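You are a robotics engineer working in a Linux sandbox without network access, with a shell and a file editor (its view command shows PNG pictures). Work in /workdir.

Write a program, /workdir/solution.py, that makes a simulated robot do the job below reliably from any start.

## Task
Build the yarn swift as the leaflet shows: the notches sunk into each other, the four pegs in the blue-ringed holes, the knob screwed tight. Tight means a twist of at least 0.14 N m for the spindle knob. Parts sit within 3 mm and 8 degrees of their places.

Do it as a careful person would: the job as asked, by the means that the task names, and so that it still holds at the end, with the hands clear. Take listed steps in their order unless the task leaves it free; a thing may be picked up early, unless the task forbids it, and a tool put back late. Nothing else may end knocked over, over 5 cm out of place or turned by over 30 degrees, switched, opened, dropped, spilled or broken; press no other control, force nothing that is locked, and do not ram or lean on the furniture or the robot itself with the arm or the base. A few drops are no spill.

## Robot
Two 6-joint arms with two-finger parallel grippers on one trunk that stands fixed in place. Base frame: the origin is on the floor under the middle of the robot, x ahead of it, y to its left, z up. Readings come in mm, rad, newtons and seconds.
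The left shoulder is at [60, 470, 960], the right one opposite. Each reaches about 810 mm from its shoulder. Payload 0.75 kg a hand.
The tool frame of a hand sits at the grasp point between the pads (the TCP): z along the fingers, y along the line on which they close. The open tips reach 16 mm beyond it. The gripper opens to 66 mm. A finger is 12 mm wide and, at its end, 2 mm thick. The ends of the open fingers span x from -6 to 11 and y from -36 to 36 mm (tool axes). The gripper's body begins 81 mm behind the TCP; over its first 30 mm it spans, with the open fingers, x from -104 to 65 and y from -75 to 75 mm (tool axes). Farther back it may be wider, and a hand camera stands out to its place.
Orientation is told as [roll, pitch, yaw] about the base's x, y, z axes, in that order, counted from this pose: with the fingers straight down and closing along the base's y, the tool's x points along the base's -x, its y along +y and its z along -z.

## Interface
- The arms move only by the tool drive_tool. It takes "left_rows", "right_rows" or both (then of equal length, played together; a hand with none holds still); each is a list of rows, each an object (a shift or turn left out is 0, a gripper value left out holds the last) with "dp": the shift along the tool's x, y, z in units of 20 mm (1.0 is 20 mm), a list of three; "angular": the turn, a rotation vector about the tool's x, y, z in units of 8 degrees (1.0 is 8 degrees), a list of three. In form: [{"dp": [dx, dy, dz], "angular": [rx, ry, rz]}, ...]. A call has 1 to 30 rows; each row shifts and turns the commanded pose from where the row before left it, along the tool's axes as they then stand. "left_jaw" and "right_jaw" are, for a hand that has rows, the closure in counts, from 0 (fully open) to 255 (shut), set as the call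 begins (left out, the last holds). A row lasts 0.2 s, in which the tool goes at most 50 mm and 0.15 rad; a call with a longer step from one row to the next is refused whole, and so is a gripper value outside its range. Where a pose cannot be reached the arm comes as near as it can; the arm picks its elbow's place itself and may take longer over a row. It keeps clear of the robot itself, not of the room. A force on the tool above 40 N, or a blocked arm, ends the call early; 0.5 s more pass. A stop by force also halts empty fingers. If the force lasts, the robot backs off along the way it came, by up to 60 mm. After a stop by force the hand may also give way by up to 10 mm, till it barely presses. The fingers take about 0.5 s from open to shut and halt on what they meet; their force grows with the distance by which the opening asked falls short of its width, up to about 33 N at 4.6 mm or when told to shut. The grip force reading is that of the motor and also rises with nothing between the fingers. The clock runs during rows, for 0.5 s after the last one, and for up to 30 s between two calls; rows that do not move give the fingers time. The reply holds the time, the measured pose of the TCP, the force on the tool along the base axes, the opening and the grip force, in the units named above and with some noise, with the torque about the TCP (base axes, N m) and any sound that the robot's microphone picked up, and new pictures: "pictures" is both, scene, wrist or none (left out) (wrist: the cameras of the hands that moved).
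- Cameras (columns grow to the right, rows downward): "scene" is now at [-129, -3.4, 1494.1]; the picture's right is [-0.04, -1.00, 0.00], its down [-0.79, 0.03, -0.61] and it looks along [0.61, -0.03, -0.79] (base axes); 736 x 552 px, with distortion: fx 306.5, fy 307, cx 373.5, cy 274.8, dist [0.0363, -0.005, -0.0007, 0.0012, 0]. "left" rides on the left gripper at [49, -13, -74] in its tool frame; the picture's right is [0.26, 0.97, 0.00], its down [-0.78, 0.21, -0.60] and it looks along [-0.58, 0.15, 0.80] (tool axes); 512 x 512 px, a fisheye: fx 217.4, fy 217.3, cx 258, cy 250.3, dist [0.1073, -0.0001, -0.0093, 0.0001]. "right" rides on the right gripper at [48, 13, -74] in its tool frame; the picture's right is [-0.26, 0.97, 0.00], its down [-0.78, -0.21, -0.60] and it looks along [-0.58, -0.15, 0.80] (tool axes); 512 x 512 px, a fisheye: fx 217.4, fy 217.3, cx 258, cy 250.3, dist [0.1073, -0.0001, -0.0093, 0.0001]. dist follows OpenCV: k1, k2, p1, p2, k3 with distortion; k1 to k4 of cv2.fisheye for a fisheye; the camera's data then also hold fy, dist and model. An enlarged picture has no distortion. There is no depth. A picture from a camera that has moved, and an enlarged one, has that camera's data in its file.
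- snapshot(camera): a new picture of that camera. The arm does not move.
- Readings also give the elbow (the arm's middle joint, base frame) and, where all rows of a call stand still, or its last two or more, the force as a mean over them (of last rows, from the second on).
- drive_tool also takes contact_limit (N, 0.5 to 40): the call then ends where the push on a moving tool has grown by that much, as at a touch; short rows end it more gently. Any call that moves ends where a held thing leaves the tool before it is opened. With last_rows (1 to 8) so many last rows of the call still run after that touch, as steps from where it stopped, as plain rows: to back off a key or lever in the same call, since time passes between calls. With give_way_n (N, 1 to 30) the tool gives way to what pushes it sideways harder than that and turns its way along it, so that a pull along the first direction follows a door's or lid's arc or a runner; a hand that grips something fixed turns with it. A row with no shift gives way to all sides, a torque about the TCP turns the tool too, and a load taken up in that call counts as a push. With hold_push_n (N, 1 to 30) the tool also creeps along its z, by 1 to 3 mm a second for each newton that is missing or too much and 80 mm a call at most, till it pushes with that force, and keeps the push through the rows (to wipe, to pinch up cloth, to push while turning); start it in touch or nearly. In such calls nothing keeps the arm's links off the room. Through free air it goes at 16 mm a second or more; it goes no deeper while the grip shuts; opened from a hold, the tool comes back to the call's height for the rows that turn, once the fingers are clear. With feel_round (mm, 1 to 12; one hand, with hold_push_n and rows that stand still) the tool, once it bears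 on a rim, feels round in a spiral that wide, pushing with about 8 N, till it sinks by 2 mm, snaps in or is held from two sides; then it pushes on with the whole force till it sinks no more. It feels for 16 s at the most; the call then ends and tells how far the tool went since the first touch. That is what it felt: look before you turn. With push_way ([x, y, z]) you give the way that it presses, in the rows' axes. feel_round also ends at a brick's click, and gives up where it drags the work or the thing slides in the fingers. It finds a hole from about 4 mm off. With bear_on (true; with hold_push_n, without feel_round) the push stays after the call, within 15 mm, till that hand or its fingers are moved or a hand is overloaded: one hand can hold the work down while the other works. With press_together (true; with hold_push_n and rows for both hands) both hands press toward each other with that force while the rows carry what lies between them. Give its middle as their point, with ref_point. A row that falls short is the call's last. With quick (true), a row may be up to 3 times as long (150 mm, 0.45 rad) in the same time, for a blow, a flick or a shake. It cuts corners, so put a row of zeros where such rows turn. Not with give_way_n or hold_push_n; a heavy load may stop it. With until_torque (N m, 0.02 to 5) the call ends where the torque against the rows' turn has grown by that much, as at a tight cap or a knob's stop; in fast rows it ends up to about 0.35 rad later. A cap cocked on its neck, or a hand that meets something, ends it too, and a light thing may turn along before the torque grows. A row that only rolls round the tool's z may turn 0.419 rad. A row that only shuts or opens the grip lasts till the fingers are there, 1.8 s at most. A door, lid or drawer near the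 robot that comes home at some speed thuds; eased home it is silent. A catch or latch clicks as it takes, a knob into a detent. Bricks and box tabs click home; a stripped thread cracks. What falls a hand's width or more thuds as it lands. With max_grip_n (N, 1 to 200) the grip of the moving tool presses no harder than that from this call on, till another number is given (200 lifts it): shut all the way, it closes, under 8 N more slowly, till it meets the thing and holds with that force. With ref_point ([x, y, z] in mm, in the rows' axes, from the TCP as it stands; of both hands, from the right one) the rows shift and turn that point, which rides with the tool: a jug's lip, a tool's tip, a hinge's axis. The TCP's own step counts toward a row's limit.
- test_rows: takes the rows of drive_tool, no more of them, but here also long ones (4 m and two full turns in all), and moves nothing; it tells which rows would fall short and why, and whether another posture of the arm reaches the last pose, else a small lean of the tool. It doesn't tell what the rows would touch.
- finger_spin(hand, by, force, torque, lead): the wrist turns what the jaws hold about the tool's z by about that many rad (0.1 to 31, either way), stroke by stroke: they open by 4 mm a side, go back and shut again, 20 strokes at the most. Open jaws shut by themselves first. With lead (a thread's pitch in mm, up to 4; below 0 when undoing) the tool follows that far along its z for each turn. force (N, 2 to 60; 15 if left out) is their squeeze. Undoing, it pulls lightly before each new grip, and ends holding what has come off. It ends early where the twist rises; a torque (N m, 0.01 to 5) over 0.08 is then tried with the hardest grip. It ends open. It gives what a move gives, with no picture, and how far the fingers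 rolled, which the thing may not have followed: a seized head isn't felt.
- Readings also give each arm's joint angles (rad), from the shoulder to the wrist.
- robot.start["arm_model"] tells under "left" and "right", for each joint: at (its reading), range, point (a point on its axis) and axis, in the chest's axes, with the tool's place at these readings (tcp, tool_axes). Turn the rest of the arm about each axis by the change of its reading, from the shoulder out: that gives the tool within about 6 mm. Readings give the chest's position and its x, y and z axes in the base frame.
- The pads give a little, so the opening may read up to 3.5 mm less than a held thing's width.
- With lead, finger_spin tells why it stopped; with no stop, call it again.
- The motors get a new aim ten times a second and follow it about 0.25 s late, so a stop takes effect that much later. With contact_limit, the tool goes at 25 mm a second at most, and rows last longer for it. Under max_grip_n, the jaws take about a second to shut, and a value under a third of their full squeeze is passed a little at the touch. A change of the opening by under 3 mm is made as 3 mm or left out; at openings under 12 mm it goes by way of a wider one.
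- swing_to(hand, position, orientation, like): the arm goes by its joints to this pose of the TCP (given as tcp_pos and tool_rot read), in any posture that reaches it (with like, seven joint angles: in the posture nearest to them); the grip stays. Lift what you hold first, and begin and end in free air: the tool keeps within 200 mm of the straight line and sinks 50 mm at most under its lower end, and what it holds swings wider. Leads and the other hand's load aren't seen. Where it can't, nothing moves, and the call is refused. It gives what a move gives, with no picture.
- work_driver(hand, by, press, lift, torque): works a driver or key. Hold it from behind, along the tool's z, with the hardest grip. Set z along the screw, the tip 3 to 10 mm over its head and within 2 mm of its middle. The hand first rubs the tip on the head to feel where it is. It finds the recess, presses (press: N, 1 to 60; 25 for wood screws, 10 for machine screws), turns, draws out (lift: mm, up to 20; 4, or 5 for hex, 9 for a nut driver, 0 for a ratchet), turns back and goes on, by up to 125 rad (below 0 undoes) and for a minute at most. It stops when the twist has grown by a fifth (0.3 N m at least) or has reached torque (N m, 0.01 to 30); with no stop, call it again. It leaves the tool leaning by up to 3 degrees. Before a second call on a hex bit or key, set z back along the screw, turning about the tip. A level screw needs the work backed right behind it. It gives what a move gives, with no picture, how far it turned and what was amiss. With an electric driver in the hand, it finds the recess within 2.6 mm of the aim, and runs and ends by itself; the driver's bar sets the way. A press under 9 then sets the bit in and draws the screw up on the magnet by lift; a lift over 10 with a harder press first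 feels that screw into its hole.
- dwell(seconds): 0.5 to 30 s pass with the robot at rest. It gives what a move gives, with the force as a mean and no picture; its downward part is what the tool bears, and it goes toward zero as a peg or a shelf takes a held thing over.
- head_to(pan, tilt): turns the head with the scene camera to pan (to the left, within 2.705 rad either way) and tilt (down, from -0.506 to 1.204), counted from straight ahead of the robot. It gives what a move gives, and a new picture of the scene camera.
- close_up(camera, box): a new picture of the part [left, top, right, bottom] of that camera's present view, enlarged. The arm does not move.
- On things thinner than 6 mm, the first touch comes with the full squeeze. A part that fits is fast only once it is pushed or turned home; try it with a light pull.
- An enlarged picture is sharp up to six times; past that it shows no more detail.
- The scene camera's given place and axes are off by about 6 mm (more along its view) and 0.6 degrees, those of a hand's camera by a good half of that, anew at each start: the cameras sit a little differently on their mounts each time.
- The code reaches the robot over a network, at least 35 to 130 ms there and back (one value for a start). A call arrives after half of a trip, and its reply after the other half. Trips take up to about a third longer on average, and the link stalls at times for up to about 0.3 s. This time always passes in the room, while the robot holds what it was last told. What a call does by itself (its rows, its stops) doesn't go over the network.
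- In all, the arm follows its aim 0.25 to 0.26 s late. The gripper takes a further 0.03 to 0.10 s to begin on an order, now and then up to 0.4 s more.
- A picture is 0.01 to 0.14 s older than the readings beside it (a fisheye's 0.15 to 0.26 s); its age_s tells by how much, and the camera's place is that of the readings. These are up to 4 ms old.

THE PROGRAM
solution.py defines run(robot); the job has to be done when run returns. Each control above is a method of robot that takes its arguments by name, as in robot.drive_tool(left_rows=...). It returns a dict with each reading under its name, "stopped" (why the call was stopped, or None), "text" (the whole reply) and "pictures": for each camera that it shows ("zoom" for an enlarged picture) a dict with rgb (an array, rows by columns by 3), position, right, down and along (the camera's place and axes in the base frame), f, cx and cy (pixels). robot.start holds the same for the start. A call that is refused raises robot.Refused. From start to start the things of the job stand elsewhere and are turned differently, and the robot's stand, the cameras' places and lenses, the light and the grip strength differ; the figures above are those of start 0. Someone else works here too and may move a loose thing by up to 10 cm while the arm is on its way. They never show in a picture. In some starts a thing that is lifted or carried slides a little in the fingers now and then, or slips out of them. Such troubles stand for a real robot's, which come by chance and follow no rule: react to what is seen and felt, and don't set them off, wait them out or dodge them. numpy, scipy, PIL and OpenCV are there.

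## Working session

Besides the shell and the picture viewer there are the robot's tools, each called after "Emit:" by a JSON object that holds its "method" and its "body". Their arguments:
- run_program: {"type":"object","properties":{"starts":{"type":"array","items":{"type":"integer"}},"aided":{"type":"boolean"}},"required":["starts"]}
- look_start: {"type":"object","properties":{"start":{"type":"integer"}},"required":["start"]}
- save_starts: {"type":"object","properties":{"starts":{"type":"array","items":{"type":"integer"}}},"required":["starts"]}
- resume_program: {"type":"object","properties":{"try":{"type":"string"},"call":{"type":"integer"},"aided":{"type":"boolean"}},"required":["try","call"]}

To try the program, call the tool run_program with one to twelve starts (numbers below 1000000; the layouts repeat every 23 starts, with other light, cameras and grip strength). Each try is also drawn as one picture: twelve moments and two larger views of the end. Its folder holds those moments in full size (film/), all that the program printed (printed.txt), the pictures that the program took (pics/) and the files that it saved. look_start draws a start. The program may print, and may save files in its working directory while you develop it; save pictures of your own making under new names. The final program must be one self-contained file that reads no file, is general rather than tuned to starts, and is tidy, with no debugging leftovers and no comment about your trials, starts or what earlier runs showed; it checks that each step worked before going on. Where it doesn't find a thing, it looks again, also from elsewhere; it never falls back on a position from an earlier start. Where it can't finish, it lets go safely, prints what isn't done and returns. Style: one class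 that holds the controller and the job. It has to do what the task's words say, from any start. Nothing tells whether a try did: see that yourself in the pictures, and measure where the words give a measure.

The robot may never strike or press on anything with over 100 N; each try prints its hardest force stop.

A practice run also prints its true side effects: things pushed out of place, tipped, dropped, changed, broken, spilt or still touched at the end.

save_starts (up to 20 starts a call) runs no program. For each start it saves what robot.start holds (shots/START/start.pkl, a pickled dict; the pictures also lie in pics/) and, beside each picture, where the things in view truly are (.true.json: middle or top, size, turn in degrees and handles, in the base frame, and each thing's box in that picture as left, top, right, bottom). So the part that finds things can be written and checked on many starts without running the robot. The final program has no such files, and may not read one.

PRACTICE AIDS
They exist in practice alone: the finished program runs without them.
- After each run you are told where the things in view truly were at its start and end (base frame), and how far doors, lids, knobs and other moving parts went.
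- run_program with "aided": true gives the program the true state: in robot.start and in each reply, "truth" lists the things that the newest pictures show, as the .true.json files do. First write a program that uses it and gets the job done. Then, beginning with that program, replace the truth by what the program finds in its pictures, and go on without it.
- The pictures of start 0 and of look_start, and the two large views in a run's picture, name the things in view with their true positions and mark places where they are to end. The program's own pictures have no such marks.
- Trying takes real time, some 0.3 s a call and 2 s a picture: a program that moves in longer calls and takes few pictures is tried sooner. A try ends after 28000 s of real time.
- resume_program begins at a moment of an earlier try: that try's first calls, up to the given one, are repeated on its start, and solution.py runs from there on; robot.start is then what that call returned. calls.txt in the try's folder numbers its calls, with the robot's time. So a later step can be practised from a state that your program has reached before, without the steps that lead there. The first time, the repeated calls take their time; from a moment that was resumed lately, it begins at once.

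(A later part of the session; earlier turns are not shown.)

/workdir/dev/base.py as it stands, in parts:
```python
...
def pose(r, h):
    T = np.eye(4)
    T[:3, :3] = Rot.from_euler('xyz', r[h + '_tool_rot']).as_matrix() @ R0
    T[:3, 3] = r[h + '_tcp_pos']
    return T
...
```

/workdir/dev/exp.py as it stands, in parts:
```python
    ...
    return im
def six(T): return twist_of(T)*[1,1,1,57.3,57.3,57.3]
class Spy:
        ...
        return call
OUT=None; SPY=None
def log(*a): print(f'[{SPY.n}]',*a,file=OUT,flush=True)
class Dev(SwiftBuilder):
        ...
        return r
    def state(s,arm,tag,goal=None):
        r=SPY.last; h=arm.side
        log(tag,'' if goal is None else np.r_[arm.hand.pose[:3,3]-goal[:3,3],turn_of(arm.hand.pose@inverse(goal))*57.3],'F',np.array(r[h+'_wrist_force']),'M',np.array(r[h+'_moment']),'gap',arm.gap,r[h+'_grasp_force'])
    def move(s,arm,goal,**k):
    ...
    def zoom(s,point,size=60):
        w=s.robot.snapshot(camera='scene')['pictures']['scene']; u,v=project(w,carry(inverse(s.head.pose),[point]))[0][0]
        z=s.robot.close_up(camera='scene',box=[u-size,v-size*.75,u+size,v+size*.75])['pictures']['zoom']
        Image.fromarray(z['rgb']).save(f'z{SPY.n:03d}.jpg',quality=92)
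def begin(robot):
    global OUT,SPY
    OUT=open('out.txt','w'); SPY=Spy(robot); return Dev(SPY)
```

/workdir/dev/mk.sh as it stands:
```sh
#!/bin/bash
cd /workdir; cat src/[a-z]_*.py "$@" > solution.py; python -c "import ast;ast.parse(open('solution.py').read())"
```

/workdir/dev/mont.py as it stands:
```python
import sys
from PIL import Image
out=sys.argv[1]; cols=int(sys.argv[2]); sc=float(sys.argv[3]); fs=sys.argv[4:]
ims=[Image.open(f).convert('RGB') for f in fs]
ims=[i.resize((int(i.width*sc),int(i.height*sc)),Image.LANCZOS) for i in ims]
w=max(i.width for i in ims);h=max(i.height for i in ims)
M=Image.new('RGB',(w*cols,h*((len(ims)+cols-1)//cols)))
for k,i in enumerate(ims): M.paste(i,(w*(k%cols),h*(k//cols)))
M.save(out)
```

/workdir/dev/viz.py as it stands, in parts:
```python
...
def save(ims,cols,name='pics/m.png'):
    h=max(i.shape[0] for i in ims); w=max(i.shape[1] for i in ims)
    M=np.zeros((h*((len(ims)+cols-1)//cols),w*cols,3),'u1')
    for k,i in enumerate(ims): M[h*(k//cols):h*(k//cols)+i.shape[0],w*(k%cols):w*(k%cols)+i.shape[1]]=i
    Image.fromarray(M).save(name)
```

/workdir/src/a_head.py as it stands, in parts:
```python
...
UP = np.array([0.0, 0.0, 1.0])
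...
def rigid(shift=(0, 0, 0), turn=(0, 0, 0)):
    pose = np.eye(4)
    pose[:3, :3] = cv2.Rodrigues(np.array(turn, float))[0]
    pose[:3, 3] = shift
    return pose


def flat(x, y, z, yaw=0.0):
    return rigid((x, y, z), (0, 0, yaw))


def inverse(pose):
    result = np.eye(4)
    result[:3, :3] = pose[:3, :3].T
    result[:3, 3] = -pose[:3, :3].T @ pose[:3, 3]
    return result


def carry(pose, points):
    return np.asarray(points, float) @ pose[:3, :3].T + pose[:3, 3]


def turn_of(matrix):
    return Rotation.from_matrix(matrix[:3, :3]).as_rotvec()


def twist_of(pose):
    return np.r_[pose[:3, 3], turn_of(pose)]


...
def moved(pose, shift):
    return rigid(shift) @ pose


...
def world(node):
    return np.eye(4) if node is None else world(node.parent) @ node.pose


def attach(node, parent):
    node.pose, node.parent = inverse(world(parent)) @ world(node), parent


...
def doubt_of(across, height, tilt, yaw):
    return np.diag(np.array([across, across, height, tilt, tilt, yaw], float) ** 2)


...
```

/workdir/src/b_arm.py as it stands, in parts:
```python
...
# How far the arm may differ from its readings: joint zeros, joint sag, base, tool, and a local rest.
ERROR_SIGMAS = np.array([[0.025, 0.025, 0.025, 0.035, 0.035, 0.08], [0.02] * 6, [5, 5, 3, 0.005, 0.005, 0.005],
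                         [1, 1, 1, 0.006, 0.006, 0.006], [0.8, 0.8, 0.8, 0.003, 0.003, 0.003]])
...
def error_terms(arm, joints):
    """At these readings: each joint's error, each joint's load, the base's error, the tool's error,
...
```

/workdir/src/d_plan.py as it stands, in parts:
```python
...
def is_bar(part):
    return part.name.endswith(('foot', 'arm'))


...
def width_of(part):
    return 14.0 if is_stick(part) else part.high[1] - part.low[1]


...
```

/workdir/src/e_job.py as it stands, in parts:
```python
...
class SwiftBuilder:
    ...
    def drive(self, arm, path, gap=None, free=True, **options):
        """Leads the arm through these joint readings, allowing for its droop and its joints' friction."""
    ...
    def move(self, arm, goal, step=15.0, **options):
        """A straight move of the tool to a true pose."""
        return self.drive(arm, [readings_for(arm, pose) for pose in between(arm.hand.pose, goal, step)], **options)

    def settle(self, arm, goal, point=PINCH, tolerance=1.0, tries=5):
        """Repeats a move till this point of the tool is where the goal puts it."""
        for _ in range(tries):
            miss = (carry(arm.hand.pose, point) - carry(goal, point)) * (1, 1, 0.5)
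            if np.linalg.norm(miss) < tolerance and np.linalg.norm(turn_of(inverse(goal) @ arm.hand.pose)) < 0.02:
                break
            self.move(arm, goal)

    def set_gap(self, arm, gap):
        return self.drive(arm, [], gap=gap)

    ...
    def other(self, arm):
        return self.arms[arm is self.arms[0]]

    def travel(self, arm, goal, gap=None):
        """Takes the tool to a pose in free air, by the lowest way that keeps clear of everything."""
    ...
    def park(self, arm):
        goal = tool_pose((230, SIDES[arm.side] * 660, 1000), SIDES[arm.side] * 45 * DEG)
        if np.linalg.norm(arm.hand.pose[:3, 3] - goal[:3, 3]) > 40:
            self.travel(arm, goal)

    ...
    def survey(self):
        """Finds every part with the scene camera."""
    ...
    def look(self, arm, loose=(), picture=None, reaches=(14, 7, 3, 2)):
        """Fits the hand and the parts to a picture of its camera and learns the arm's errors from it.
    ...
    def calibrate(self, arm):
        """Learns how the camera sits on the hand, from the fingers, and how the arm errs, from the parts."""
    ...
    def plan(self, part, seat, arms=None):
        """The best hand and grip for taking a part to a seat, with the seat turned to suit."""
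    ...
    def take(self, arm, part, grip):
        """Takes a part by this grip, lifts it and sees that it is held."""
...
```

```bash
cd /workdir && cat runs/012_start3/out.txt | cut -c1-260; ls runs/012_start3
```

```text
[2] travel [-0.2  -2.8  -4.   -0.93 -0.53  0.04] F [1.1 0.8 0.2] M [ 0.    0.   -0.02] gap 66.0 0.0
[4] travel [-0.1   2.9  -5.3   1.09 -0.36  0.08] F [ 2.3 -2.7  0.8] M [ 0.08 -0.01 -0.01] gap 66.0 0.0
[8] survey 19.018293142318726 {'long foot': [399.0, 129.1, -109.3], 'short foot': [421.5, 314.0, -1.0], 'spacer': [388.2, -285.9, 0.0], 'lower arm': [468.5, 397.3, 168.9], 'upper arm': [519.2, 574.9, 2.5], 'washer': [625.0, 59.1, 0.0], 'knob': [352.9, -350.3, 
[10] travel [0.5  1.5  0.7  0.2  0.05 0.  ] F [-2.5  0.3 -0.1] M [ 0.05  0.09 -0.01] gap 66.0 0.1
[11] look left hand [ 0.38 25.78 -0.84 -2.79  0.35 -0.51] {'long foot': 0.98, 'short foot': 0.9, 'lower arm': 0.87, 'upper arm': 1.0}
[12] travel [-1.83 -1.77 -0.21  0.37  0.11 -0.19] F [-2.4  3.  -0.2] M [-0.05 -0.05  0.01] gap 66.0 0.1
[13] look left hand [-1.06 -6.43  1.61  0.28  0.51  0.12] {'long foot': 0.98, 'short foot': 0.95, 'spacer': 0.87, 'washer': 1.0, 'knob': 1.0, 'block': 0.97, 'post': 1.0, 'peg 1': 0.57, 'peg 2': 0.48, 'peg 3': 0.65, 'peg 4': 0.89}
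[14] travel [ 0.66  0.81 -0.7   0.06  0.07 -0.23] F [ 3.2 -2.  -1. ] M [0.03 0.1  0.05] gap 66.0 0.1
[15] look left hand [ 0.95 -1.74  0.62  0.43  0.18 -0.22] {'long foot': 0.98, 'short foot': 0.95, 'lower arm': 0.98, 'upper arm': 0.95, 'washer': 1.0, 'block': 1.0, 'peg 3': 0.2, 'peg 4': 0.95}
[16] travel [-0.52  0.34  1.27 -0.46 -0.18  0.24] F [ 3.3 -0.1 -1.5] M [-0.01 -0.12  0.02] gap 66.0 0.1
[17] look left hand [-0.97 -1.44  0.47 -0.29  0.2   0.02] {'short foot': 0.97, 'lower arm': 0.97, 'upper arm': 0.97}
[17] mount [-2.78 -2.74 -1.7   0.04  0.03 -0.04] 
 [[-0.02  0.32 -0.59  3.15  0.59 -1.56]
 [ 0.    0.32  0.01  0.03  0.09  0.  ]
 [ 4.43 13.92  0.59 -0.04 -0.03 -0.  ]
 [-0.   -0.35 -0.23  0.09  0.13 -0.01]
 [-0.16 -0.19  0.24 -0.04  0.04  0.  ]]
[18] travel [-0.42  0.2  -2.81 -0.55  0.31  0.26] F [1.7 2.9 0.2] M [ 0.1  -0.03  0.04] gap 66.0 0.0
[20] travel [ 0.4   0.5   0.5  -0.23 -0.21  0.11] F [-3.1 -0.9  0.5] M [-0.04  0.08 -0.02] gap 66.0 0.0
[21] look right hand [-6.06 14.18 -0.68 -2.26  0.74  2.  ] {'long foot': 1.0, 'spacer': 0.97, 'knob': 1.0, 'block': 1.0, 'post': 0.3, 'peg 1': 0.47, 'peg 2': 0.33, 'finger': 1.0}
[22] travel [ 0.34  0.44  0.85 -0.54 -0.14  0.15] F [-2.2 -3.3  0.1] M [ 0.01 -0.06 -0.02] gap 66.0 0.1
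[23] look right hand [  2.71 -11.47  -0.94  -1.46   0.91  -0.16] {'long foot': 0.97, 'short foot': 0.88, 'spacer': 1.0, 'lower arm': 0.72, 'upper arm': 0.74, 'block': 1.0, 'post': 0.5, 'peg 1': 0.9, 'peg 2': 0.95, 'peg 3': 1.0, 'peg 4': 0.81, 'finger': 1.0}
[24] travel [-0.35  0.39 -0.19  0.27  0.15  0.16] F [ 2.5  2.2 -0.2] M [-0.02  0.11  0.01] gap 66.0 0.0
[25] look right hand [ 1.3   0.4   2.21  0.15  0.09 -0.02] {'short foot': 0.6, 'lower arm': 0.77, 'washer': 0.83, 'block': 1.0, 'post': 0.5, 'peg 1': 1.0, 'peg 2': 0.79, 'peg 3': 0.8, 'peg 4': 0.76, 'finger': 0.8}
[26] travel [ 0.14  1.66 -0.4   0.46 -0.58 -0.16] F [3.3 0.4 0.1] M [-0.02 -0.08  0.  ] gap 66.0 0.1
[27] look right hand [ 1.81 -0.98  0.32  0.17  0.21 -0.01] {'spacer': 0.96, 'knob': 0.95, 'block': 1.0, 'post': 0.6, 'peg 1': 0.1, 'finger': 1.0}
[27] mount [-3.48 -1.47  5.12 -0.01 -0.07 -0.27] 
 [[-0.49  0.83 -0.56  2.35  2.42  0.53]
 [ 0.   -0.31 -0.18 -0.01 -0.02  0.  ]
 [12.63 15.15  0.2   0.09 -0.03 -0.02]
 [ 0.72 -0.4  -0.09 -0.08  0.01  0.  ]
 [ 0.3  -0.17  0.05  0.04  0.05 -0.02]]
[28] travel [-1.02  0.58 -2.8   0.99  0.16 -0.44] F [ 2.5 -2.7 -0.5] M [-0.06 -0.04 -0.03] gap 66.0 0.2
[28] plan short foot left 2.1 [34.  0. 11.] z [-0.26  0.   -0.97] x [-0.97  0.    0.26] 0.0
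[30] travel [ 0.63 -4.65 -0.17  0.06 -0.56 -0.21] F [-3.1  1.6  0.8] M [-0.02 -0.09  0.  ] gap 60.0 0.2
[31] look left hand [ 0.53  0.44 -1.02 -0.2  -0.31 -0.06] | short foot 0.98 [ 0.11 -0.12 -0.   -0.    0.   -0.32] 
[32]   move [-0.66  0.5  -1.33  0.17  0.05 -0.06] F [-1.5  0.8  1. ] M [-0.04 -0.11  0.02] gap 60.0 0.1
[33] look left hand [-0.02  0.16 -0.33  0.09  0.1   0.  ] | short foot 0.98 [-0.02  0.59 -0.01 -0.01 -0.01 -0.07] 
[34]   move [ 0.13 -0.3   2.25  0.01  0.01  0.05] F [-1.4  0.6  1.2] M [ 0.06  0.06 -0.03] gap 60.0 0.0
[35]   gap  F [-1.   0.6  2.4] M [ 0.11  0.16 -0.07] gap 35.2 32.8
[36]   move [-1.45  0.84 -3.5   0.32  0.59  0.05] F [ 0.9 -0.3 -3.9] M [-0.06 -0.1   0.05] gap 35.2 33.3
[37] look left hand [ 0.07  0.08  0.05  0.03 -0.05  0.01] | short foot 0.95 [ 0.25  0.21 -0.34 -0.62 -0.4  -0.21] 
[38] travel [-1.33 -2.75  0.92  0.3  -0.55  0.09] F [-5.7  4.3 -0.7] M [-0.08 -0.11  0.01] gap 35.2 33.0
[39] look left hand [ 0.48  0.2   0.26 -0.22 -0.03 -0.08] | long foot 1.00 [-0.17  0.5   0.    0.   -0.   -0.15] | short foot 0.94 [-0.08 -0.37  0.85 -0.    0.46  0.18] 
[40]   move [ 3.28  1.12 -1.09  0.17 -0.09  0.14] F [1.5 0.  0. ] M [0.1  0.03 0.02] gap 35.2 33.2
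[41]   move [ 0.52  0.11 -3.47  0.38  0.    0.08] F [ 3.9 -2.  -1.2] M [ 0.02 -0.04 -0.01] gap 35.2 32.9
[42]   move [-0.8   0.53 -3.11  0.17  0.22 -0.03] F [ 6.2 -5.6 -2.1] M [ 0.07  0.05 -0.02] gap 35.2 33.3
[43]   move [-0.98  0.6  -0.49  0.32  0.28 -0.03] F [ 0.4 -0.1 -3.4] M [-0.07 -0.09  0.06] gap 35.2 32.4
[44]   move [-0.98  0.6  -0.49  0.32  0.28 -0.03] F [ 3.8 -3.7 -2.6] M [ 0.05  0.06 -0.01] gap 35.2 33.3
[45]   move [ 0.33  0.1  -0.98  0.12 -0.2  -0.06] F [ 5.8 -5.6 -2.1] M [0.05 0.06 0.  ] gap 35.2 32.9
[46] look left hand [ 0.01  0.04 -0.07 -0.03 -0.   -0.  ] | long foot 1.00 [ 0.1  -0.18 -0.    0.   -0.    0.03] | short foot 0.93 [ 0.03  0.02 -0.01  0.09 -0.03  0.  ] 
[47]   move [ 0.52 -0.81 -0.76 -0.29 -0.35 -0.28] F [ 1.7 -2.6 -0.2] M [ 0.08  0.01 -0.02] gap 35.2 32.4
[48]   move [ 1.12 -1.55  4.88 -0.4  -0.2   0.05] F [-3.4  4.  -0.9] M [-0.07 -0.12 -0.01] gap 35.2 33.1
[49]   move [ 0.61  0.9  -0.92  0.01 -0.18 -0.04] F [ 1.6 -2.7  0.4] M [0.03 0.05 0.  ] gap 35.2 33.0
[50]   move [ 0.82 -0.64  4.01 -0.19 -0.11  0.12] F [-3.4  4.  -0.7] M [-0.04 -0.13 -0.03] gap 35.2 33.7
[51]   move [ 0.21 -0.22  1.33 -0.09 -0.01 -0.02] F [ 0.8 -1.3  0.1] M [0.05 0.05 0.  ] gap 35.2 32.8
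[52]   move [-0.5   0.6  -0.56  0.04  0.18  0.07] F [ 0.9 -0.1 -0.2] M [0.03 0.05 0.02] gap 35.2 33.4
[53] look left hand [-0.12 -0.14 -0.08 -0.02 -0.03  0.01] | long foot 1.00 [ 0.1   0.15 -0.    0.   -0.   -0.  ] | short foot 0.92 [ 0.03  0.02 -0.04  0.03 -0.01 -0.  ] 
[53] rel [-0.7   0.34 83.55  0.03  0.14  0.05]
[54]   move [ 0.07 -0.18  1.85 -0.12 -0.04 -0.04] F [-0.4  0.3  0.9] M [ 0.03  0.06 -0.02] gap 35.2 33.3
[55] look left hand [ 0.03  0.03  0.01 -0.01  0.01 -0.02] | long foot 1.00 [ 0.03  0.08  0.    0.   -0.01 -0.08] | short foot 0.95 [ 0.   -0.02  0.04 -0.03  0.01  0.  ] 
[55] rel 74 [ 0.04 -0.12 75.84 -0.11 -0.06  0.06]
[56]   move [ 0.96 -0.27  1.51  0.07  0.04 -0.04] F [-0.8  0.5  0.4] M [ 0.03  0.11 -0.03] gap 35.2 32.7
[57] look left hand [ 0.02 -0.04 -0.02  0.02 -0.    0.01] | long foot 0.97 [-0.43  0.14 -0.    0.    0.    0.01] | short foot 0.96 [ 0.84  0.24 -0.15  0.68  0.25  0.02] 
[57] rel 62 [ 1.67 -0.12 63.42  0.7   0.31 -0.03]
[58]   move [ 0.96  0.12  1.95 -0.1  -0.01  0.18] F [ 0.6 -0.3  0.5] M [ 0.09  0.02 -0.06] gap 35.2 33.3
[59] look left hand [ 0.15  0.08 -0.13  0.02  0.    0.02] | long foot 0.96 [ 0.42  0.48 -0.01  0.    0.01 -0.19] | short foot 0.99 [ 0.14  0.05 -0.04  0.18  0.04  0.02] 
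[59] rel 40 [ 0.43  0.85 42.05  0.05 -0.    0.37]
[60]   move [-0.53  1.97  0.8   0.23  0.24  0.12] F [-3.3  3.1  0.7] M [ 0.05  0.03 -0.02] gap 35.2 33.2
[61] look left hand [ 0.06 -0.   -0.17  0.02  0.01  0.  ] | long foot 0.94 [-1.06 -1.38 -0.01  0.    0.    0.36] | short foot 0.98 [ 0.03  0.32 -0.81 -0.05 -0.43 -0.17] 
[61] rel 22 [ 0.13  0.9  22.39  0.07 -0.11 -0.42]
[62]   move [ 0.59 -0.22  3.01 -0.3  -0.14  0.01] F [-2.9  1.8 -0.1] M [ 0.1   0.03 -0.05] gap 35.2 32.7
[63] look left hand [ 0.09 -0.07 -0.15  0.01  0.02  0.  ] | long foot 0.91 [-0.59  0.52 -0.01  0.   -0.   -0.09] | short foot 0.94 [-0.01  0.05 -0.06  0.17 -0.04 -0.02] 
[63] rel 12 [ 0.13 -0.71 14.99 -0.08 -0.25  0.09]
[64]   move [ 1.03 -0.64  1.37 -0.22 -0.16 -0.13] F [-4.6  3.4  0. ] M [ 0.09  0.01 -0.06] gap 35.2 32.9
[65] look left hand [ 0.14  0.03 -0.13 -0.    0.   -0.  ] | long foot 0.89 [ 0.02  0.14 -0.01 -0.   -0.01 -0.07] | short foot 0.95 [-0.05 -0.07  0.04 -0.25  0.01  0.  ] 
[65] rel 0 [ 0.97 -0.26  1.43 -0.39 -0.22 -0.05]
[66]   move [ 1.92 -0.96  4.32 -0.24 -0.47 -0.1 ] F [-2.7  1.   6.9] M [ 0.25  0.25 -0.02] gap 35.2 33.7
[67] look left hand [ 0.12 -0.03 -0.06  0.   -0.02  0.01] | long foot 0.94 [-0.34  1.26 -0.   -0.   -0.   -0.3 ] | short foot 0.95 [-0.07 -0.02  0.41  0.07  0.67  0.03] 
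[67] rel -4 [ 0.9  -0.62  0.46 -0.    0.12  0.23]
[68]   gap  F [-4.7  3.9  1.2] M [-0.1  -0.04  0.02] gap 50.2 0.0
[69]   move [ 0.22  0.37 -2.14  0.24  0.33  0.02] F [-0.3 -1.3 -1.9] M [-0.07 -0.09  0.01] gap 50.2 0.1
[70] look left hand [ 0.02 -0.04 -0.22  0.02 -0.01  0.01] | short foot 0.98 [-0.64  0.71  0.56 -0.41 -0.01  0.04] 
[70] rel [ 1.04 -0.41 -0.43 -0.43 -0.12  0.25]
[72] travel [-3.44 -5.73 -4.44 -0.5  -0.87 -0.18] F [1.6 1.4 0.6] M [-0.08  0.04 -0.01] gap 50.2 0.0
calls.txt
film
film.png
o011.jpg
o013.jpg
o015.jpg
o017.jpg
o021.jpg
o023.jpg
o025.jpg
o027.jpg
o031.jpg
o033.jpg
o037.jpg
o039.jpg
o046.jpg
o053.jpg
o055.jpg
o057.jpg
o059.jpg
o061.jpg
o063.jpg
o065.jpg
o067.jpg
o070.jpg
out.txt
pics
printed.txt
solution.py
survey.jpg
```

```bash
cd /workdir && python dev/mont.py pics/m.png 3 0.7 runs/012_start3/o0{13,33,53,57,65,70}.jpg
```

```text
(no output)
```

View /workdir/pics/m.png

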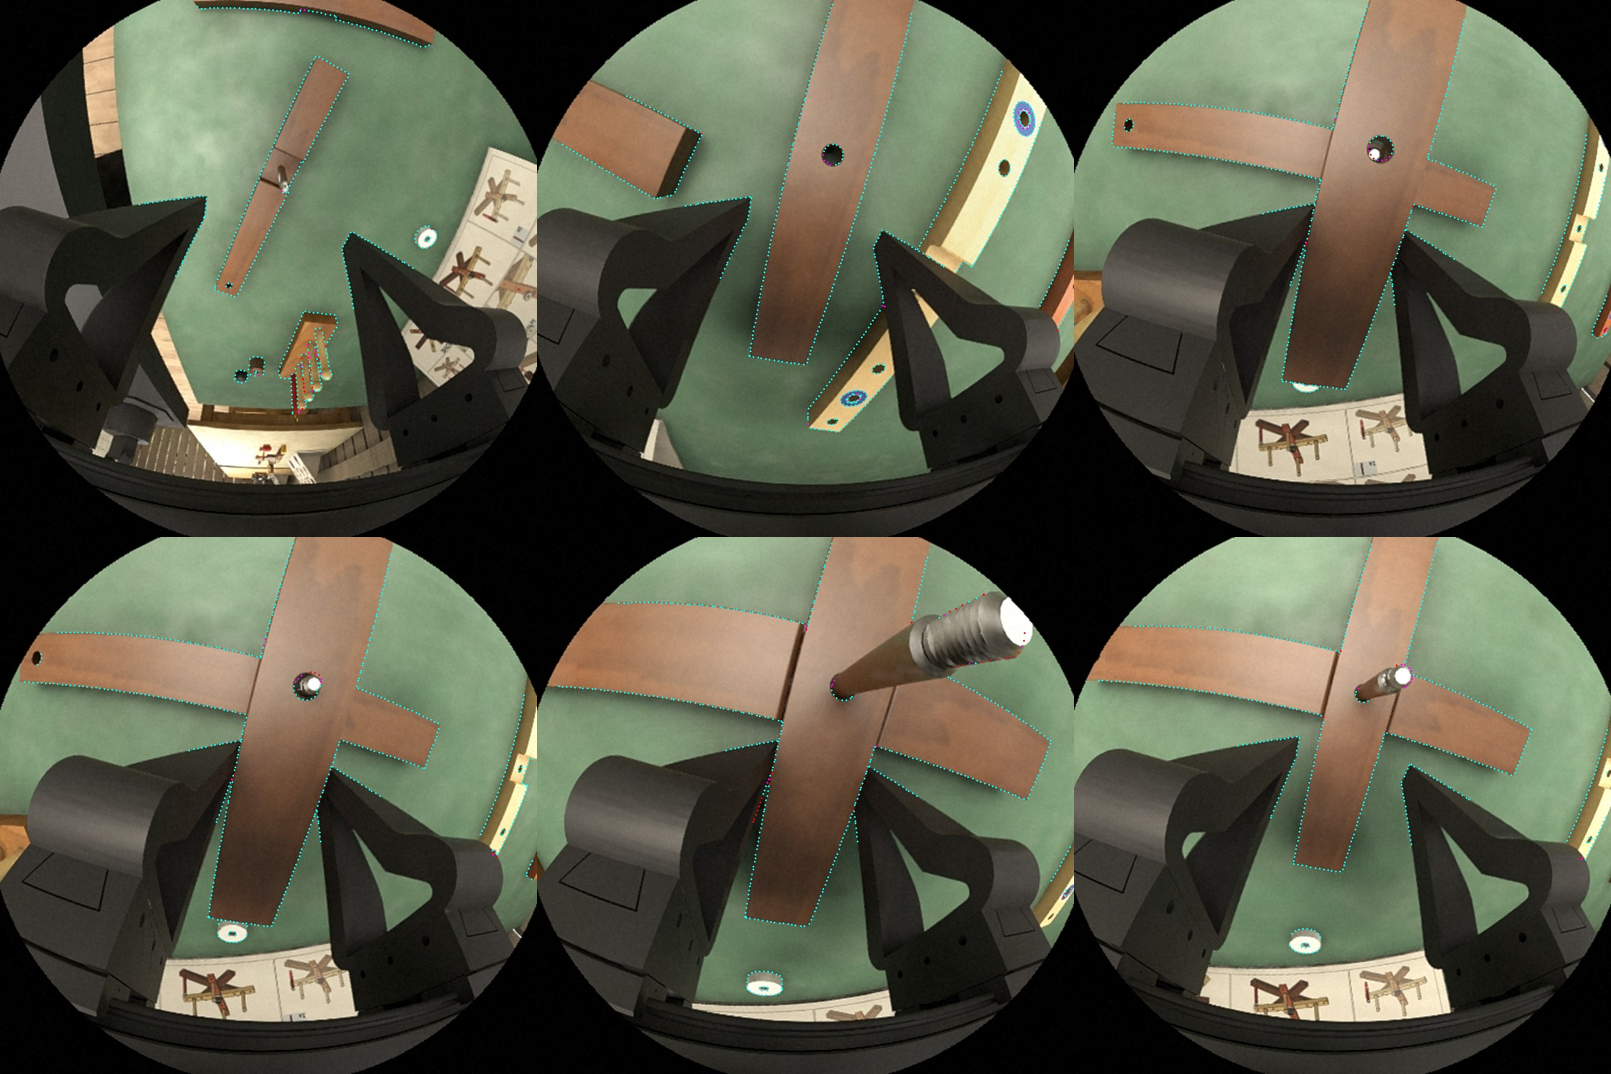

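```bash
cd /workdir && cat >> src/e_job.py <<'E'

    def release(self, arm, parent, gap=None):
        part = arm.held
        self.set_gap(arm, gap or width_of(part) + 12)
        attach(part, parent)
        arm.held = None
E
sed -i 's/\[5, 5, 3, 0.005, 0.005, 0.005\]/[12, 12, 3, 0.005, 0.005, 0.005]/' src/b_arm.py
python - <<'E'
s=open('/workdir/dev/exp.py').read()
s=s.replace("    def state(s","""    def drive(s,arm,path,gap=None,free=True,**k):
        q0=arm.joints; r=super().drive(arm,path,gap,free,**k)
        if len(path): LAG.append(dict(h=arm.side,q0=q0,path=np.array(path),cmd=arm.command,q=arm.joints,free=free,held=arm.held and arm.held.name,load=error_terms(arm,arm.joints)[1],stop=r['stopped'])); pickle.dump(LAG,open('lag.pkl','wb'))
        return r
    def state(s""").replace("OUT=None;","LAG=[]; OUT=None;")
s=s.replace("'' if goal is None else np.r_[arm.hand.pose[:3,3]-goal[:3,3],turn_of(arm.hand.pose@inverse(goal))*57.3],'F',np.array(r[h+'_wrist_force']),'M',np.array(r[h+'_moment']),'gap',arm.gap,r[h+'_grasp_force'])","'' if goal is None else F(np.r_[arm.hand.pose[:3,3]-goal[:3,3],turn_of(arm.hand.pose@inverse(goal))*57.3]),'F',F(r[h+'_wrist_force'],0),'gap',arm.gap)")
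s=s.replace("def six(T): return twist_of(T)*[1,1,1,57.3,57.3,57.3]","def F(v,n=1): return '['+' '.join(f'{x:.{n}f}' for x in v)+']'\ndef six(T): return F(twist_of(T)*[1,1,1,57.3,57.3,57.3])")
open('/workdir/dev/exp.py','w').write(s)
E
cat > dev/x2.py <<'E'
def mount(b,name,parent,seat,entry,stop=-2,release=True):
    part=b.parts[name]; foot=b.parts['long foot']; L=[(foot,doubt_of(4,.05,.001,.03))]
    p=b.plan(part,world(parent)@seat); arm=p.arm; seat=seat@p.turn
    if b.other(arm).hand.pose[2,3]<990: b.park(b.other(arm))
    b.take(arm,part,p.grip); b.look(arm)
    goal=lambda h:world(parent)@rigid(h*UP)@seat@inverse(part.pose)
    rel=lambda t:log('REL',t,six(inverse(world(parent)@seat)@world(part)))
    b.travel(arm,goal(entry+22))
    b.look(arm,L); b.move(arm,goal(entry+6)); b.settle(arm,goal(entry+6),carry(part.pose,(0,0,0)),1.0,3)
    b.look(arm,L); rel('hover')
    for h in (entry-9,stop):
        if h<stop: continue
        b.move(arm,goal(h),step=5,free=False); b.look(arm,L); rel(h)
    if not release: return arm
    b.release(arm,parent)
    b.move(arm,moved(arm.hand.pose,45*UP)); b.look(arm,[(part,doubt_of(1,5,.03,.03*is_bar(part)))]); rel('left')
    return arm
def start(b):
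    t=time.time(); pic=b.survey(); log('survey',time.time()-t)
    for arm in b.arms: b.calibrate(arm); b.park(arm)
def run(robot):
    b=begin(robot); start(b); P=b.parts; foot=P['long foot']
    mount(b,'short foot',foot,flat(0,0,0,np.pi/2),80)
    mount(b,'spacer',foot,flat(0,0,20),70)
    mount(b,'lower arm',foot,flat(0,0,50,np.pi/4),40)
    mount(b,'upper arm',P['lower arm'],flat(0,0,0,np.pi/2),31)
    mount(b,'washer',foot,flat(0,0,68),22)
    arm=mount(b,'knob',foot,flat(0,0,78),12,8,False)
    pickle.dump({k:v for k,v in b.__dict__.items() if k!='robot'},open('state.pkl','wb')); log('STATE')
    b.zoom(world(foot)[:3,3]+70*UP,45)
E
dev/mk.sh dev/exp.py dev/x2.py
```

```text
(no output)
```

Emit:
{"method": "run_program", "body": {"starts": [1]}}

```text
start 1: the program crashed; ended at 182 s after 82 calls; force stops 0; side effects: none; picture: runs/013_start1/film.png
truly, at the start (base frame, mm): long swift foot middle [437.0, -93.0, 785.0], turned -14.0 degrees; short swift foot middle [452.0, 125.0, 750.0], turned -19.0 degrees; tall spacer middle [605.0, -222.0, 755.0], turned -146.0 degrees; lower swift arm middle [490.0, 446.0, 749.0], turned 125.0 degrees; upper swift arm middle [506.0, 270.0, 749.0], turned 1.0 degrees; nylon washer middle [367.0, -406.0, 745.0], turned 141.0 degrees; skein peg middle [601.0, -315.0, 802.0], turned -96.0 degrees; skein peg middle [597.0, -358.0, 802.0], turned -96.0 degrees; skein peg middle [593.0, -401.0, 802.0], turned -96.0 degrees; skein peg middle [588.0, -444.0, 802.0], turned -96.0 degrees; yarn guide post middle [584.0, -486.0, 810.0], turned -96.0 degrees; spindle knob middle [451.0, -378.0, 751.0], turned 118.0 degrees; peg block middle [593.0, -401.0, 752.0], turned -96.0 degrees
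truly, at the end (base frame, mm): long swift foot middle [437.0, -119.0, 785.0], turned -6.0 degrees; short swift foot middle [397.0, -114.0, 750.0], turned -97.0 degrees; tall spacer middle [398.0, -94.0, 777.0], turned -10.0 degrees; lower swift arm middle [490.0, 446.0, 749.0], turned 125.0 degrees; upper swift arm middle [506.0, 270.0, 749.0], turned 1.0 degrees; nylon washer middle [367.0, -406.0, 745.0], turned 141.0 degrees; skein peg middle [601.0, -315.0, 802.0], turned -96.0 degrees; skein peg middle [588.0, -444.0, 802.0], turned -96.0 degrees; yarn guide post middle [584.0, -486.0, 810.0], turned -96.0 degrees; spindle knob middle [451.0, -378.0, 751.0], turned 118.0 degrees; peg block middle [593.0, -401.0, 752.0], turned -96.0 degrees; swift leaflet middle [783.0, -170.0, 873.0], turned -101.0 degrees
Traceback (most recent call last):
  File "solution.py", line 1188, in run
    mount(b,'lower arm',foot,flat(0,0,50,np.pi/4),40)
    ~~~~~^^^^^^^^^^^^^^^^^^^^^^^^^^^^^^^^^^^^^^^^^^^^
  File "solution.py", line 1166, in mount
    p=b.plan(part,world(parent)@seat); arm=p.arm; seat=seat@p.turn
                                           ^^^^^
AttributeError: 'types.SimpleNamespace' object has no attribute 'arm'
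```

```bash
cd /workdir && grep -A100 'plan short' runs/013_start1/out.txt | cut -c1-200
```

```text
[28] plan short foot left 2.88 [55.  0. 11.] z [-0.26  0.   -0.97] x [-0.97  0.    0.26] 0.0
[30] travel [-2.6 -6.3 4.2 -0.1 -1.0 -0.6] F [-3 2 1] gap 60.0
[31] look left hand [-0.2 -0.8 -0.1 -0.2 -0.1 -0.1] | short foot 0.99 [0.5 -0.9 -0.0 -0.0 0.0 0.1] 
[32]   move [-0.1 -5.1 3.2 -0.6 -0.6 -0.3] F [1 -1 1] gap 60.0
[33]   move [-0.6 -0.4 -0.1 0.2 0.2 -0.1] F [-0 0 0] gap 60.0
[34] look left hand [-0.0 -0.0 0.3 0.0 -0.0 0.0] | short foot 0.98 [0.2 0.1 0.0 0.0 -0.0 0.0] 
[35]   move [1.7 -1.1 1.8 -0.3 -0.1 0.0] F [1 -0 1] gap 60.0
[36]   move [0.9 -0.2 1.0 0.0 -0.3 0.2] F [2 -1 0] gap 60.0
[37]   gap  F [-0 1 4] gap 35.1
[38]   move [-1.5 -0.2 -1.5 -0.0 0.3 -0.1] F [2 -2 -4] gap 35.1
[39] look left hand [0.1 0.1 0.0 -0.0 -0.0 0.0] | short foot 0.95 [0.3 0.0 0.3 0.2 0.4 -0.0] 
[41] travel [0.8 1.7 -2.1 0.5 -0.2 0.2] F [1 -0 1] gap 35.1
[42] look left hand [-0.1 0.7 1.0 -0.1 -0.2 -0.1] | long foot 0.85 [-0.0 3.0 0.0 -0.0 0.0 -0.1] | short foot 0.95 [0.4 -0.4 -5.3 -0.9 -5.5 0.1] 
[43]   move [0.3 1.9 -7.1 0.7 0.6 0.2] F [6 -7 -2] gap 35.1
[44]   move [-0.1 1.5 -4.8 0.5 0.3 -0.0] F [4 -5 -2] gap 35.1
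[45]   move [-2.1 0.3 -1.8 0.2 0.1 -0.0] F [4 -5 -2] gap 35.1
[46]   move [-1.8 0.2 0.8 0.2 0.2 -0.1] F [-4 3 -2] gap 35.1
[47] look left hand [-0.2 0.0 0.0 -0.0 -0.0 0.0] | long foot 0.92 [-0.3 -0.0 -0.0 -0.0 0.0 0.0] | short foot 0.96 [-0.1 0.0 0.3 0.1 0.3 -0.0] 
[47] REL hover [-0.0 1.8 86.8 0.3 0.1 -0.2]
[48]   move [1.0 -1.2 4.9 -0.3 -0.4 -0.1] F [0 -1 2] gap 35.1
[49] look left hand [0.1 -0.0 -0.1 -0.0 0.0 0.0] | long foot 0.92 [-0.1 0.1 -0.0 -0.0 0.0 0.0] | short foot 0.96 [0.0 0.0 -0.0 0.1 -0.0 -0.0] 
[49] REL 71 [-1.1 -1.4 76.3 -0.3 0.2 -0.2]
[50]   move [9.2 -10.5 37.5 -3.5 -2.3 0.0] F [-4 8 25] gap 35.4
[51] look left hand [-0.4 0.0 -0.6 0.1 0.0 0.0] | long foot 0.68 [-0.2 -12.1 -0.0 -0.0 0.0 3.1] | short foot 0.35 [0.0 0.0 0.0 0.0 0.0 0.0] 
[51] REL -2 [3.3 -12.9 39.0 -3.1 2.9 -3.1]
[52]   gap  F [0 -1 1] gap 48.4
[53]   move [-0.0 0.1 -0.1 0.2 0.1 -0.2] F [1 0 -2] gap 48.4
[54] look left hand [-0.1 0.9 0.0 -0.1 0.0 0.1] | short foot 0.76 [0.0 -0.7 -5.8 0.5 -0.1 2.3] 
[54] REL left [11.3 -4.3 0.2 -0.1 0.8 -0.7]
[54] plan spacer right 1.95 [ 0.  0. 20.] z [ 0.37 -0.21 -0.91] x [ 0.78 -0.45  0.42] 0.0
[56] travel [-2.7 -1.0 -4.2 -0.6 -0.9 -0.2] F [2 2 0] gap 48.4
[58] travel [-0.8 3.2 -2.8 -0.4 0.2 0.4] F [-1 0 2] gap 58.0
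[59] look right hand [-0.6 0.4 1.8 0.2 -0.1 0.0] | spacer 0.91 [0.8 0.7 -0.0 -0.0 0.0 -0.0] 
[60]   move [-0.3 -1.7 -2.0 -0.6 0.2 0.1] F [-0 -0 0] gap 58.0
[61]   move [-0.6 -0.0 -2.5 0.1 0.2 -0.3] F [2 1 -1] gap 58.0
[62]   move [0.4 -1.1 -1.9 -0.4 0.0 0.3] F [2 1 -2] gap 58.0
[63]   move [-0.5 -0.3 -2.3 0.0 0.2 -0.4] F [4 2 -1] gap 58.0
[64] look right hand [-0.0 0.2 0.1 0.1 0.0 0.0] | spacer 0.90 [0.1 -0.2 -0.0 -0.0 0.0 -0.0] 
[65]   move [-0.3 -0.0 1.3 -0.1 0.1 0.2] F [-5 -3 2] gap 58.0
[66]   gap  F [-2 -1 1] gap 32.5
[67]   move [-0.8 -1.6 -2.9 -0.3 0.3 -0.3] F [1 2 -2] gap 32.5
[68] look right hand [-0.1 -0.0 0.1 0.0 0.0 0.0] | spacer 0.79 [0.5 -0.5 -0.8 0.0 0.8 0.0] 
[70] travel [1.6 -1.3 2.8 -0.0 -1.0 -0.3] F [4 3 -1] gap 32.5
[71] look right hand [1.3 -0.3 -0.4 0.1 0.2 -0.0] | long foot 0.79 [1.6 -1.6 -0.0 -0.0 0.0 0.5] | spacer 0.75 [0.0 -0.2 0.1 -0.5 -0.2 0.0] 
[72]   move [1.5 0.3 5.0 0.2 -0.6 -0.3] F [0 0 1] gap 32.5
[73]   move [-0.1 0.9 1.5 0.4 -0.2 0.0] F [0 0 1] gap 32.5
[74]   move [-0.2 -0.5 -0.8 -0.2 -0.2 0.1] F [-2 -1 -0] gap 32.5
[75] look right hand [0.4 -0.0 -0.3 0.0 0.1 -0.0] | long foot 0.80 [0.1 0.1 -0.0 -0.0 0.0 0.0] | spacer 0.69 [-0.0 -0.1 -0.1 -0.3 0.2 0.0] 
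[75] REL hover [-0.4 0.2 75.5 -0.4 0.4 0.1]
[76]   move [0.5 3.7 9.5 0.9 -0.7 -0.2] F [-4 -3 13] gap 32.5
[77] look right hand [-0.1 0.0 -0.1 0.1 -0.0 0.0] | long foot 0.81 [0.1 0.7 0.0 -0.0 -0.0 -0.1] | spacer 0.72 [-0.0 0.0 0.5 0.2 0.5 -0.0] 
[77] REL 61 [2.9 -1.6 71.2 -0.6 -0.1 -0.1]
[78]   move [-0.8 1.2 2.0 0.2 0.0 0.3] F [1 1 1] gap 32.5
[79] look right hand [0.0 0.0 0.0 0.0 0.0 0.0] | long foot 0.02 [0.0 0.0 0.0 0.0 0.0 0.0] | spacer 0.29 [0.0 0.0 0.0 0.0 0.0 0.0] 
[79] REL -2 [1.5 0.4 0.1 -0.0 -0.2 0.3]
[80]   gap  F [-0 0 0] gap 46.4
[81]   move [-1.8 -1.7 -0.9 -0.2 0.3 -0.0] F [-0 -0 -2] gap 46.4
[82] look right hand [0.0 0.0 0.0 0.0 0.0 0.0] | spacer 0.00 [0.0 0.0 0.0 0.0 0.0 0.0] 
[82] REL left [-1.1 -0.4 -1.7 0.0 -0.0 -0.2]
[82] plan lower arm none
```

```bash
cd /workdir && python dev/mont.py pics/m.png 4 0.55 $(ls runs/013_start1/o*.jpg | tail -12)
```

```text
(no output)
```

View /workdir/pics/m.png

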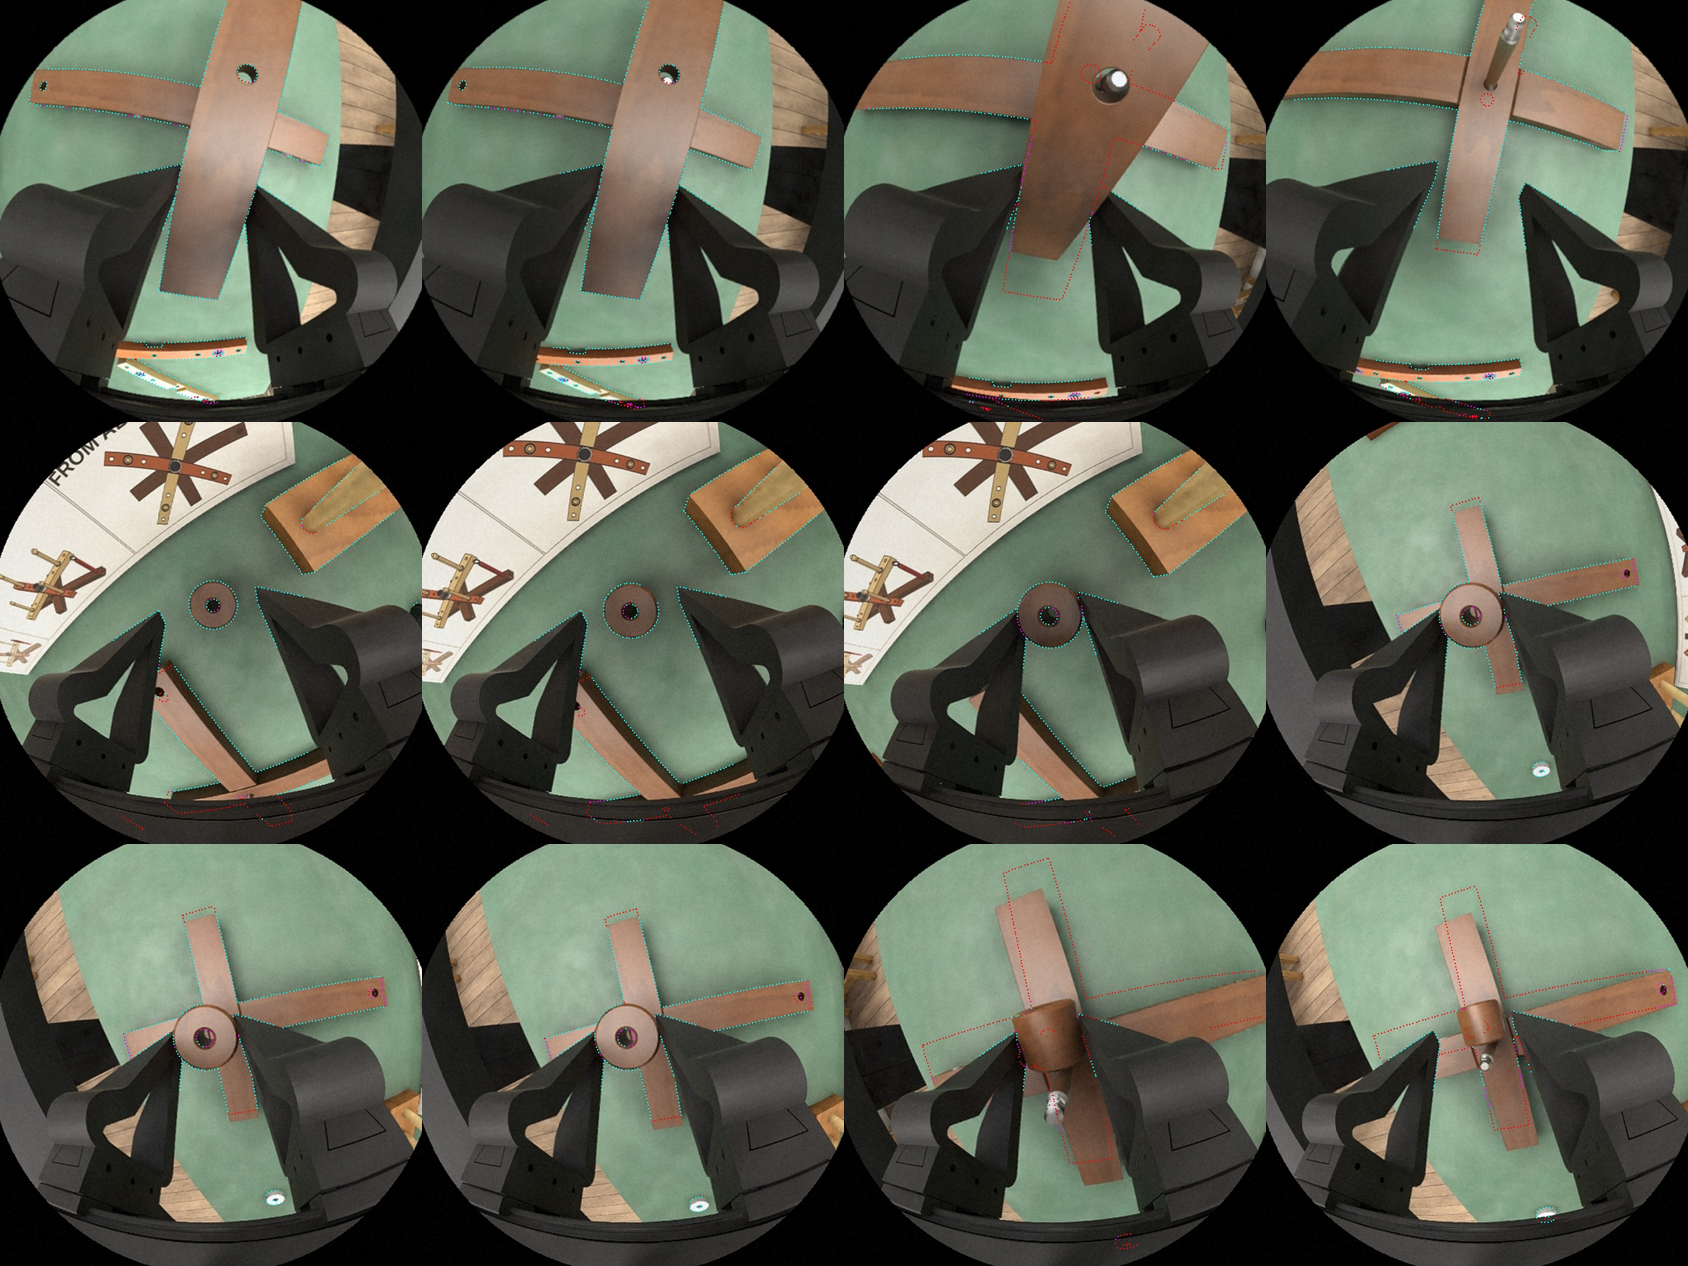

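```bash
cd /workdir && ls runs/012_start3/pics | grep png | tr '\n' ' '; python - <<'E'
from PIL import Image
ims=[]
for f,b in (('runs/012_start3/pics/065_left.png',(340,20,512,192)),('runs/012_start3/pics/070_left.png',(250,90,350,190)),('runs/013_start1/pics/051_left.png',(270,50,380,160)),('runs/013_start1/pics/068_right.png',(190,180,310,300)),('runs/013_start1/pics/079_right.png',(190,180,370,360)),('runs/013_start1/pics/054_left.png',(230,0,360,130))):
    ims.append(Image.open(f).crop(b).resize((450,450),Image.BICUBIC))
M=Image.new('RGB',(1350,900))
for i,m in enumerate(ims): M.paste(m,(450*(i%3),450*(i//3)))
M.save('pics/m.png')
E
```

```text
000_left.png 000_right.png 000_scene.png 007_scene.png 008_zoom.png 009_zoom.png 010_zoom.png 014_left.png 017_left.png 019_left.png 022_left.png 028_right.png 031_right.png 033_right.png 037_right.png 043_left.png 045_left.png 050_left.png 053_left.png 061_left.png 069_left.png 071_left.png 073_left.png 076_left.png 078_left.png 080_left.png 082_left.png 085_left.png 088_left.png Traceback (most recent call last):
  File "<stdin>", line 4, in <module>
    fp = builtins.open(filename, "rb")
FileNotFoundError: [Errno 2] No such file or directory: 'runs/012_start3/pics/065_left.png'
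```

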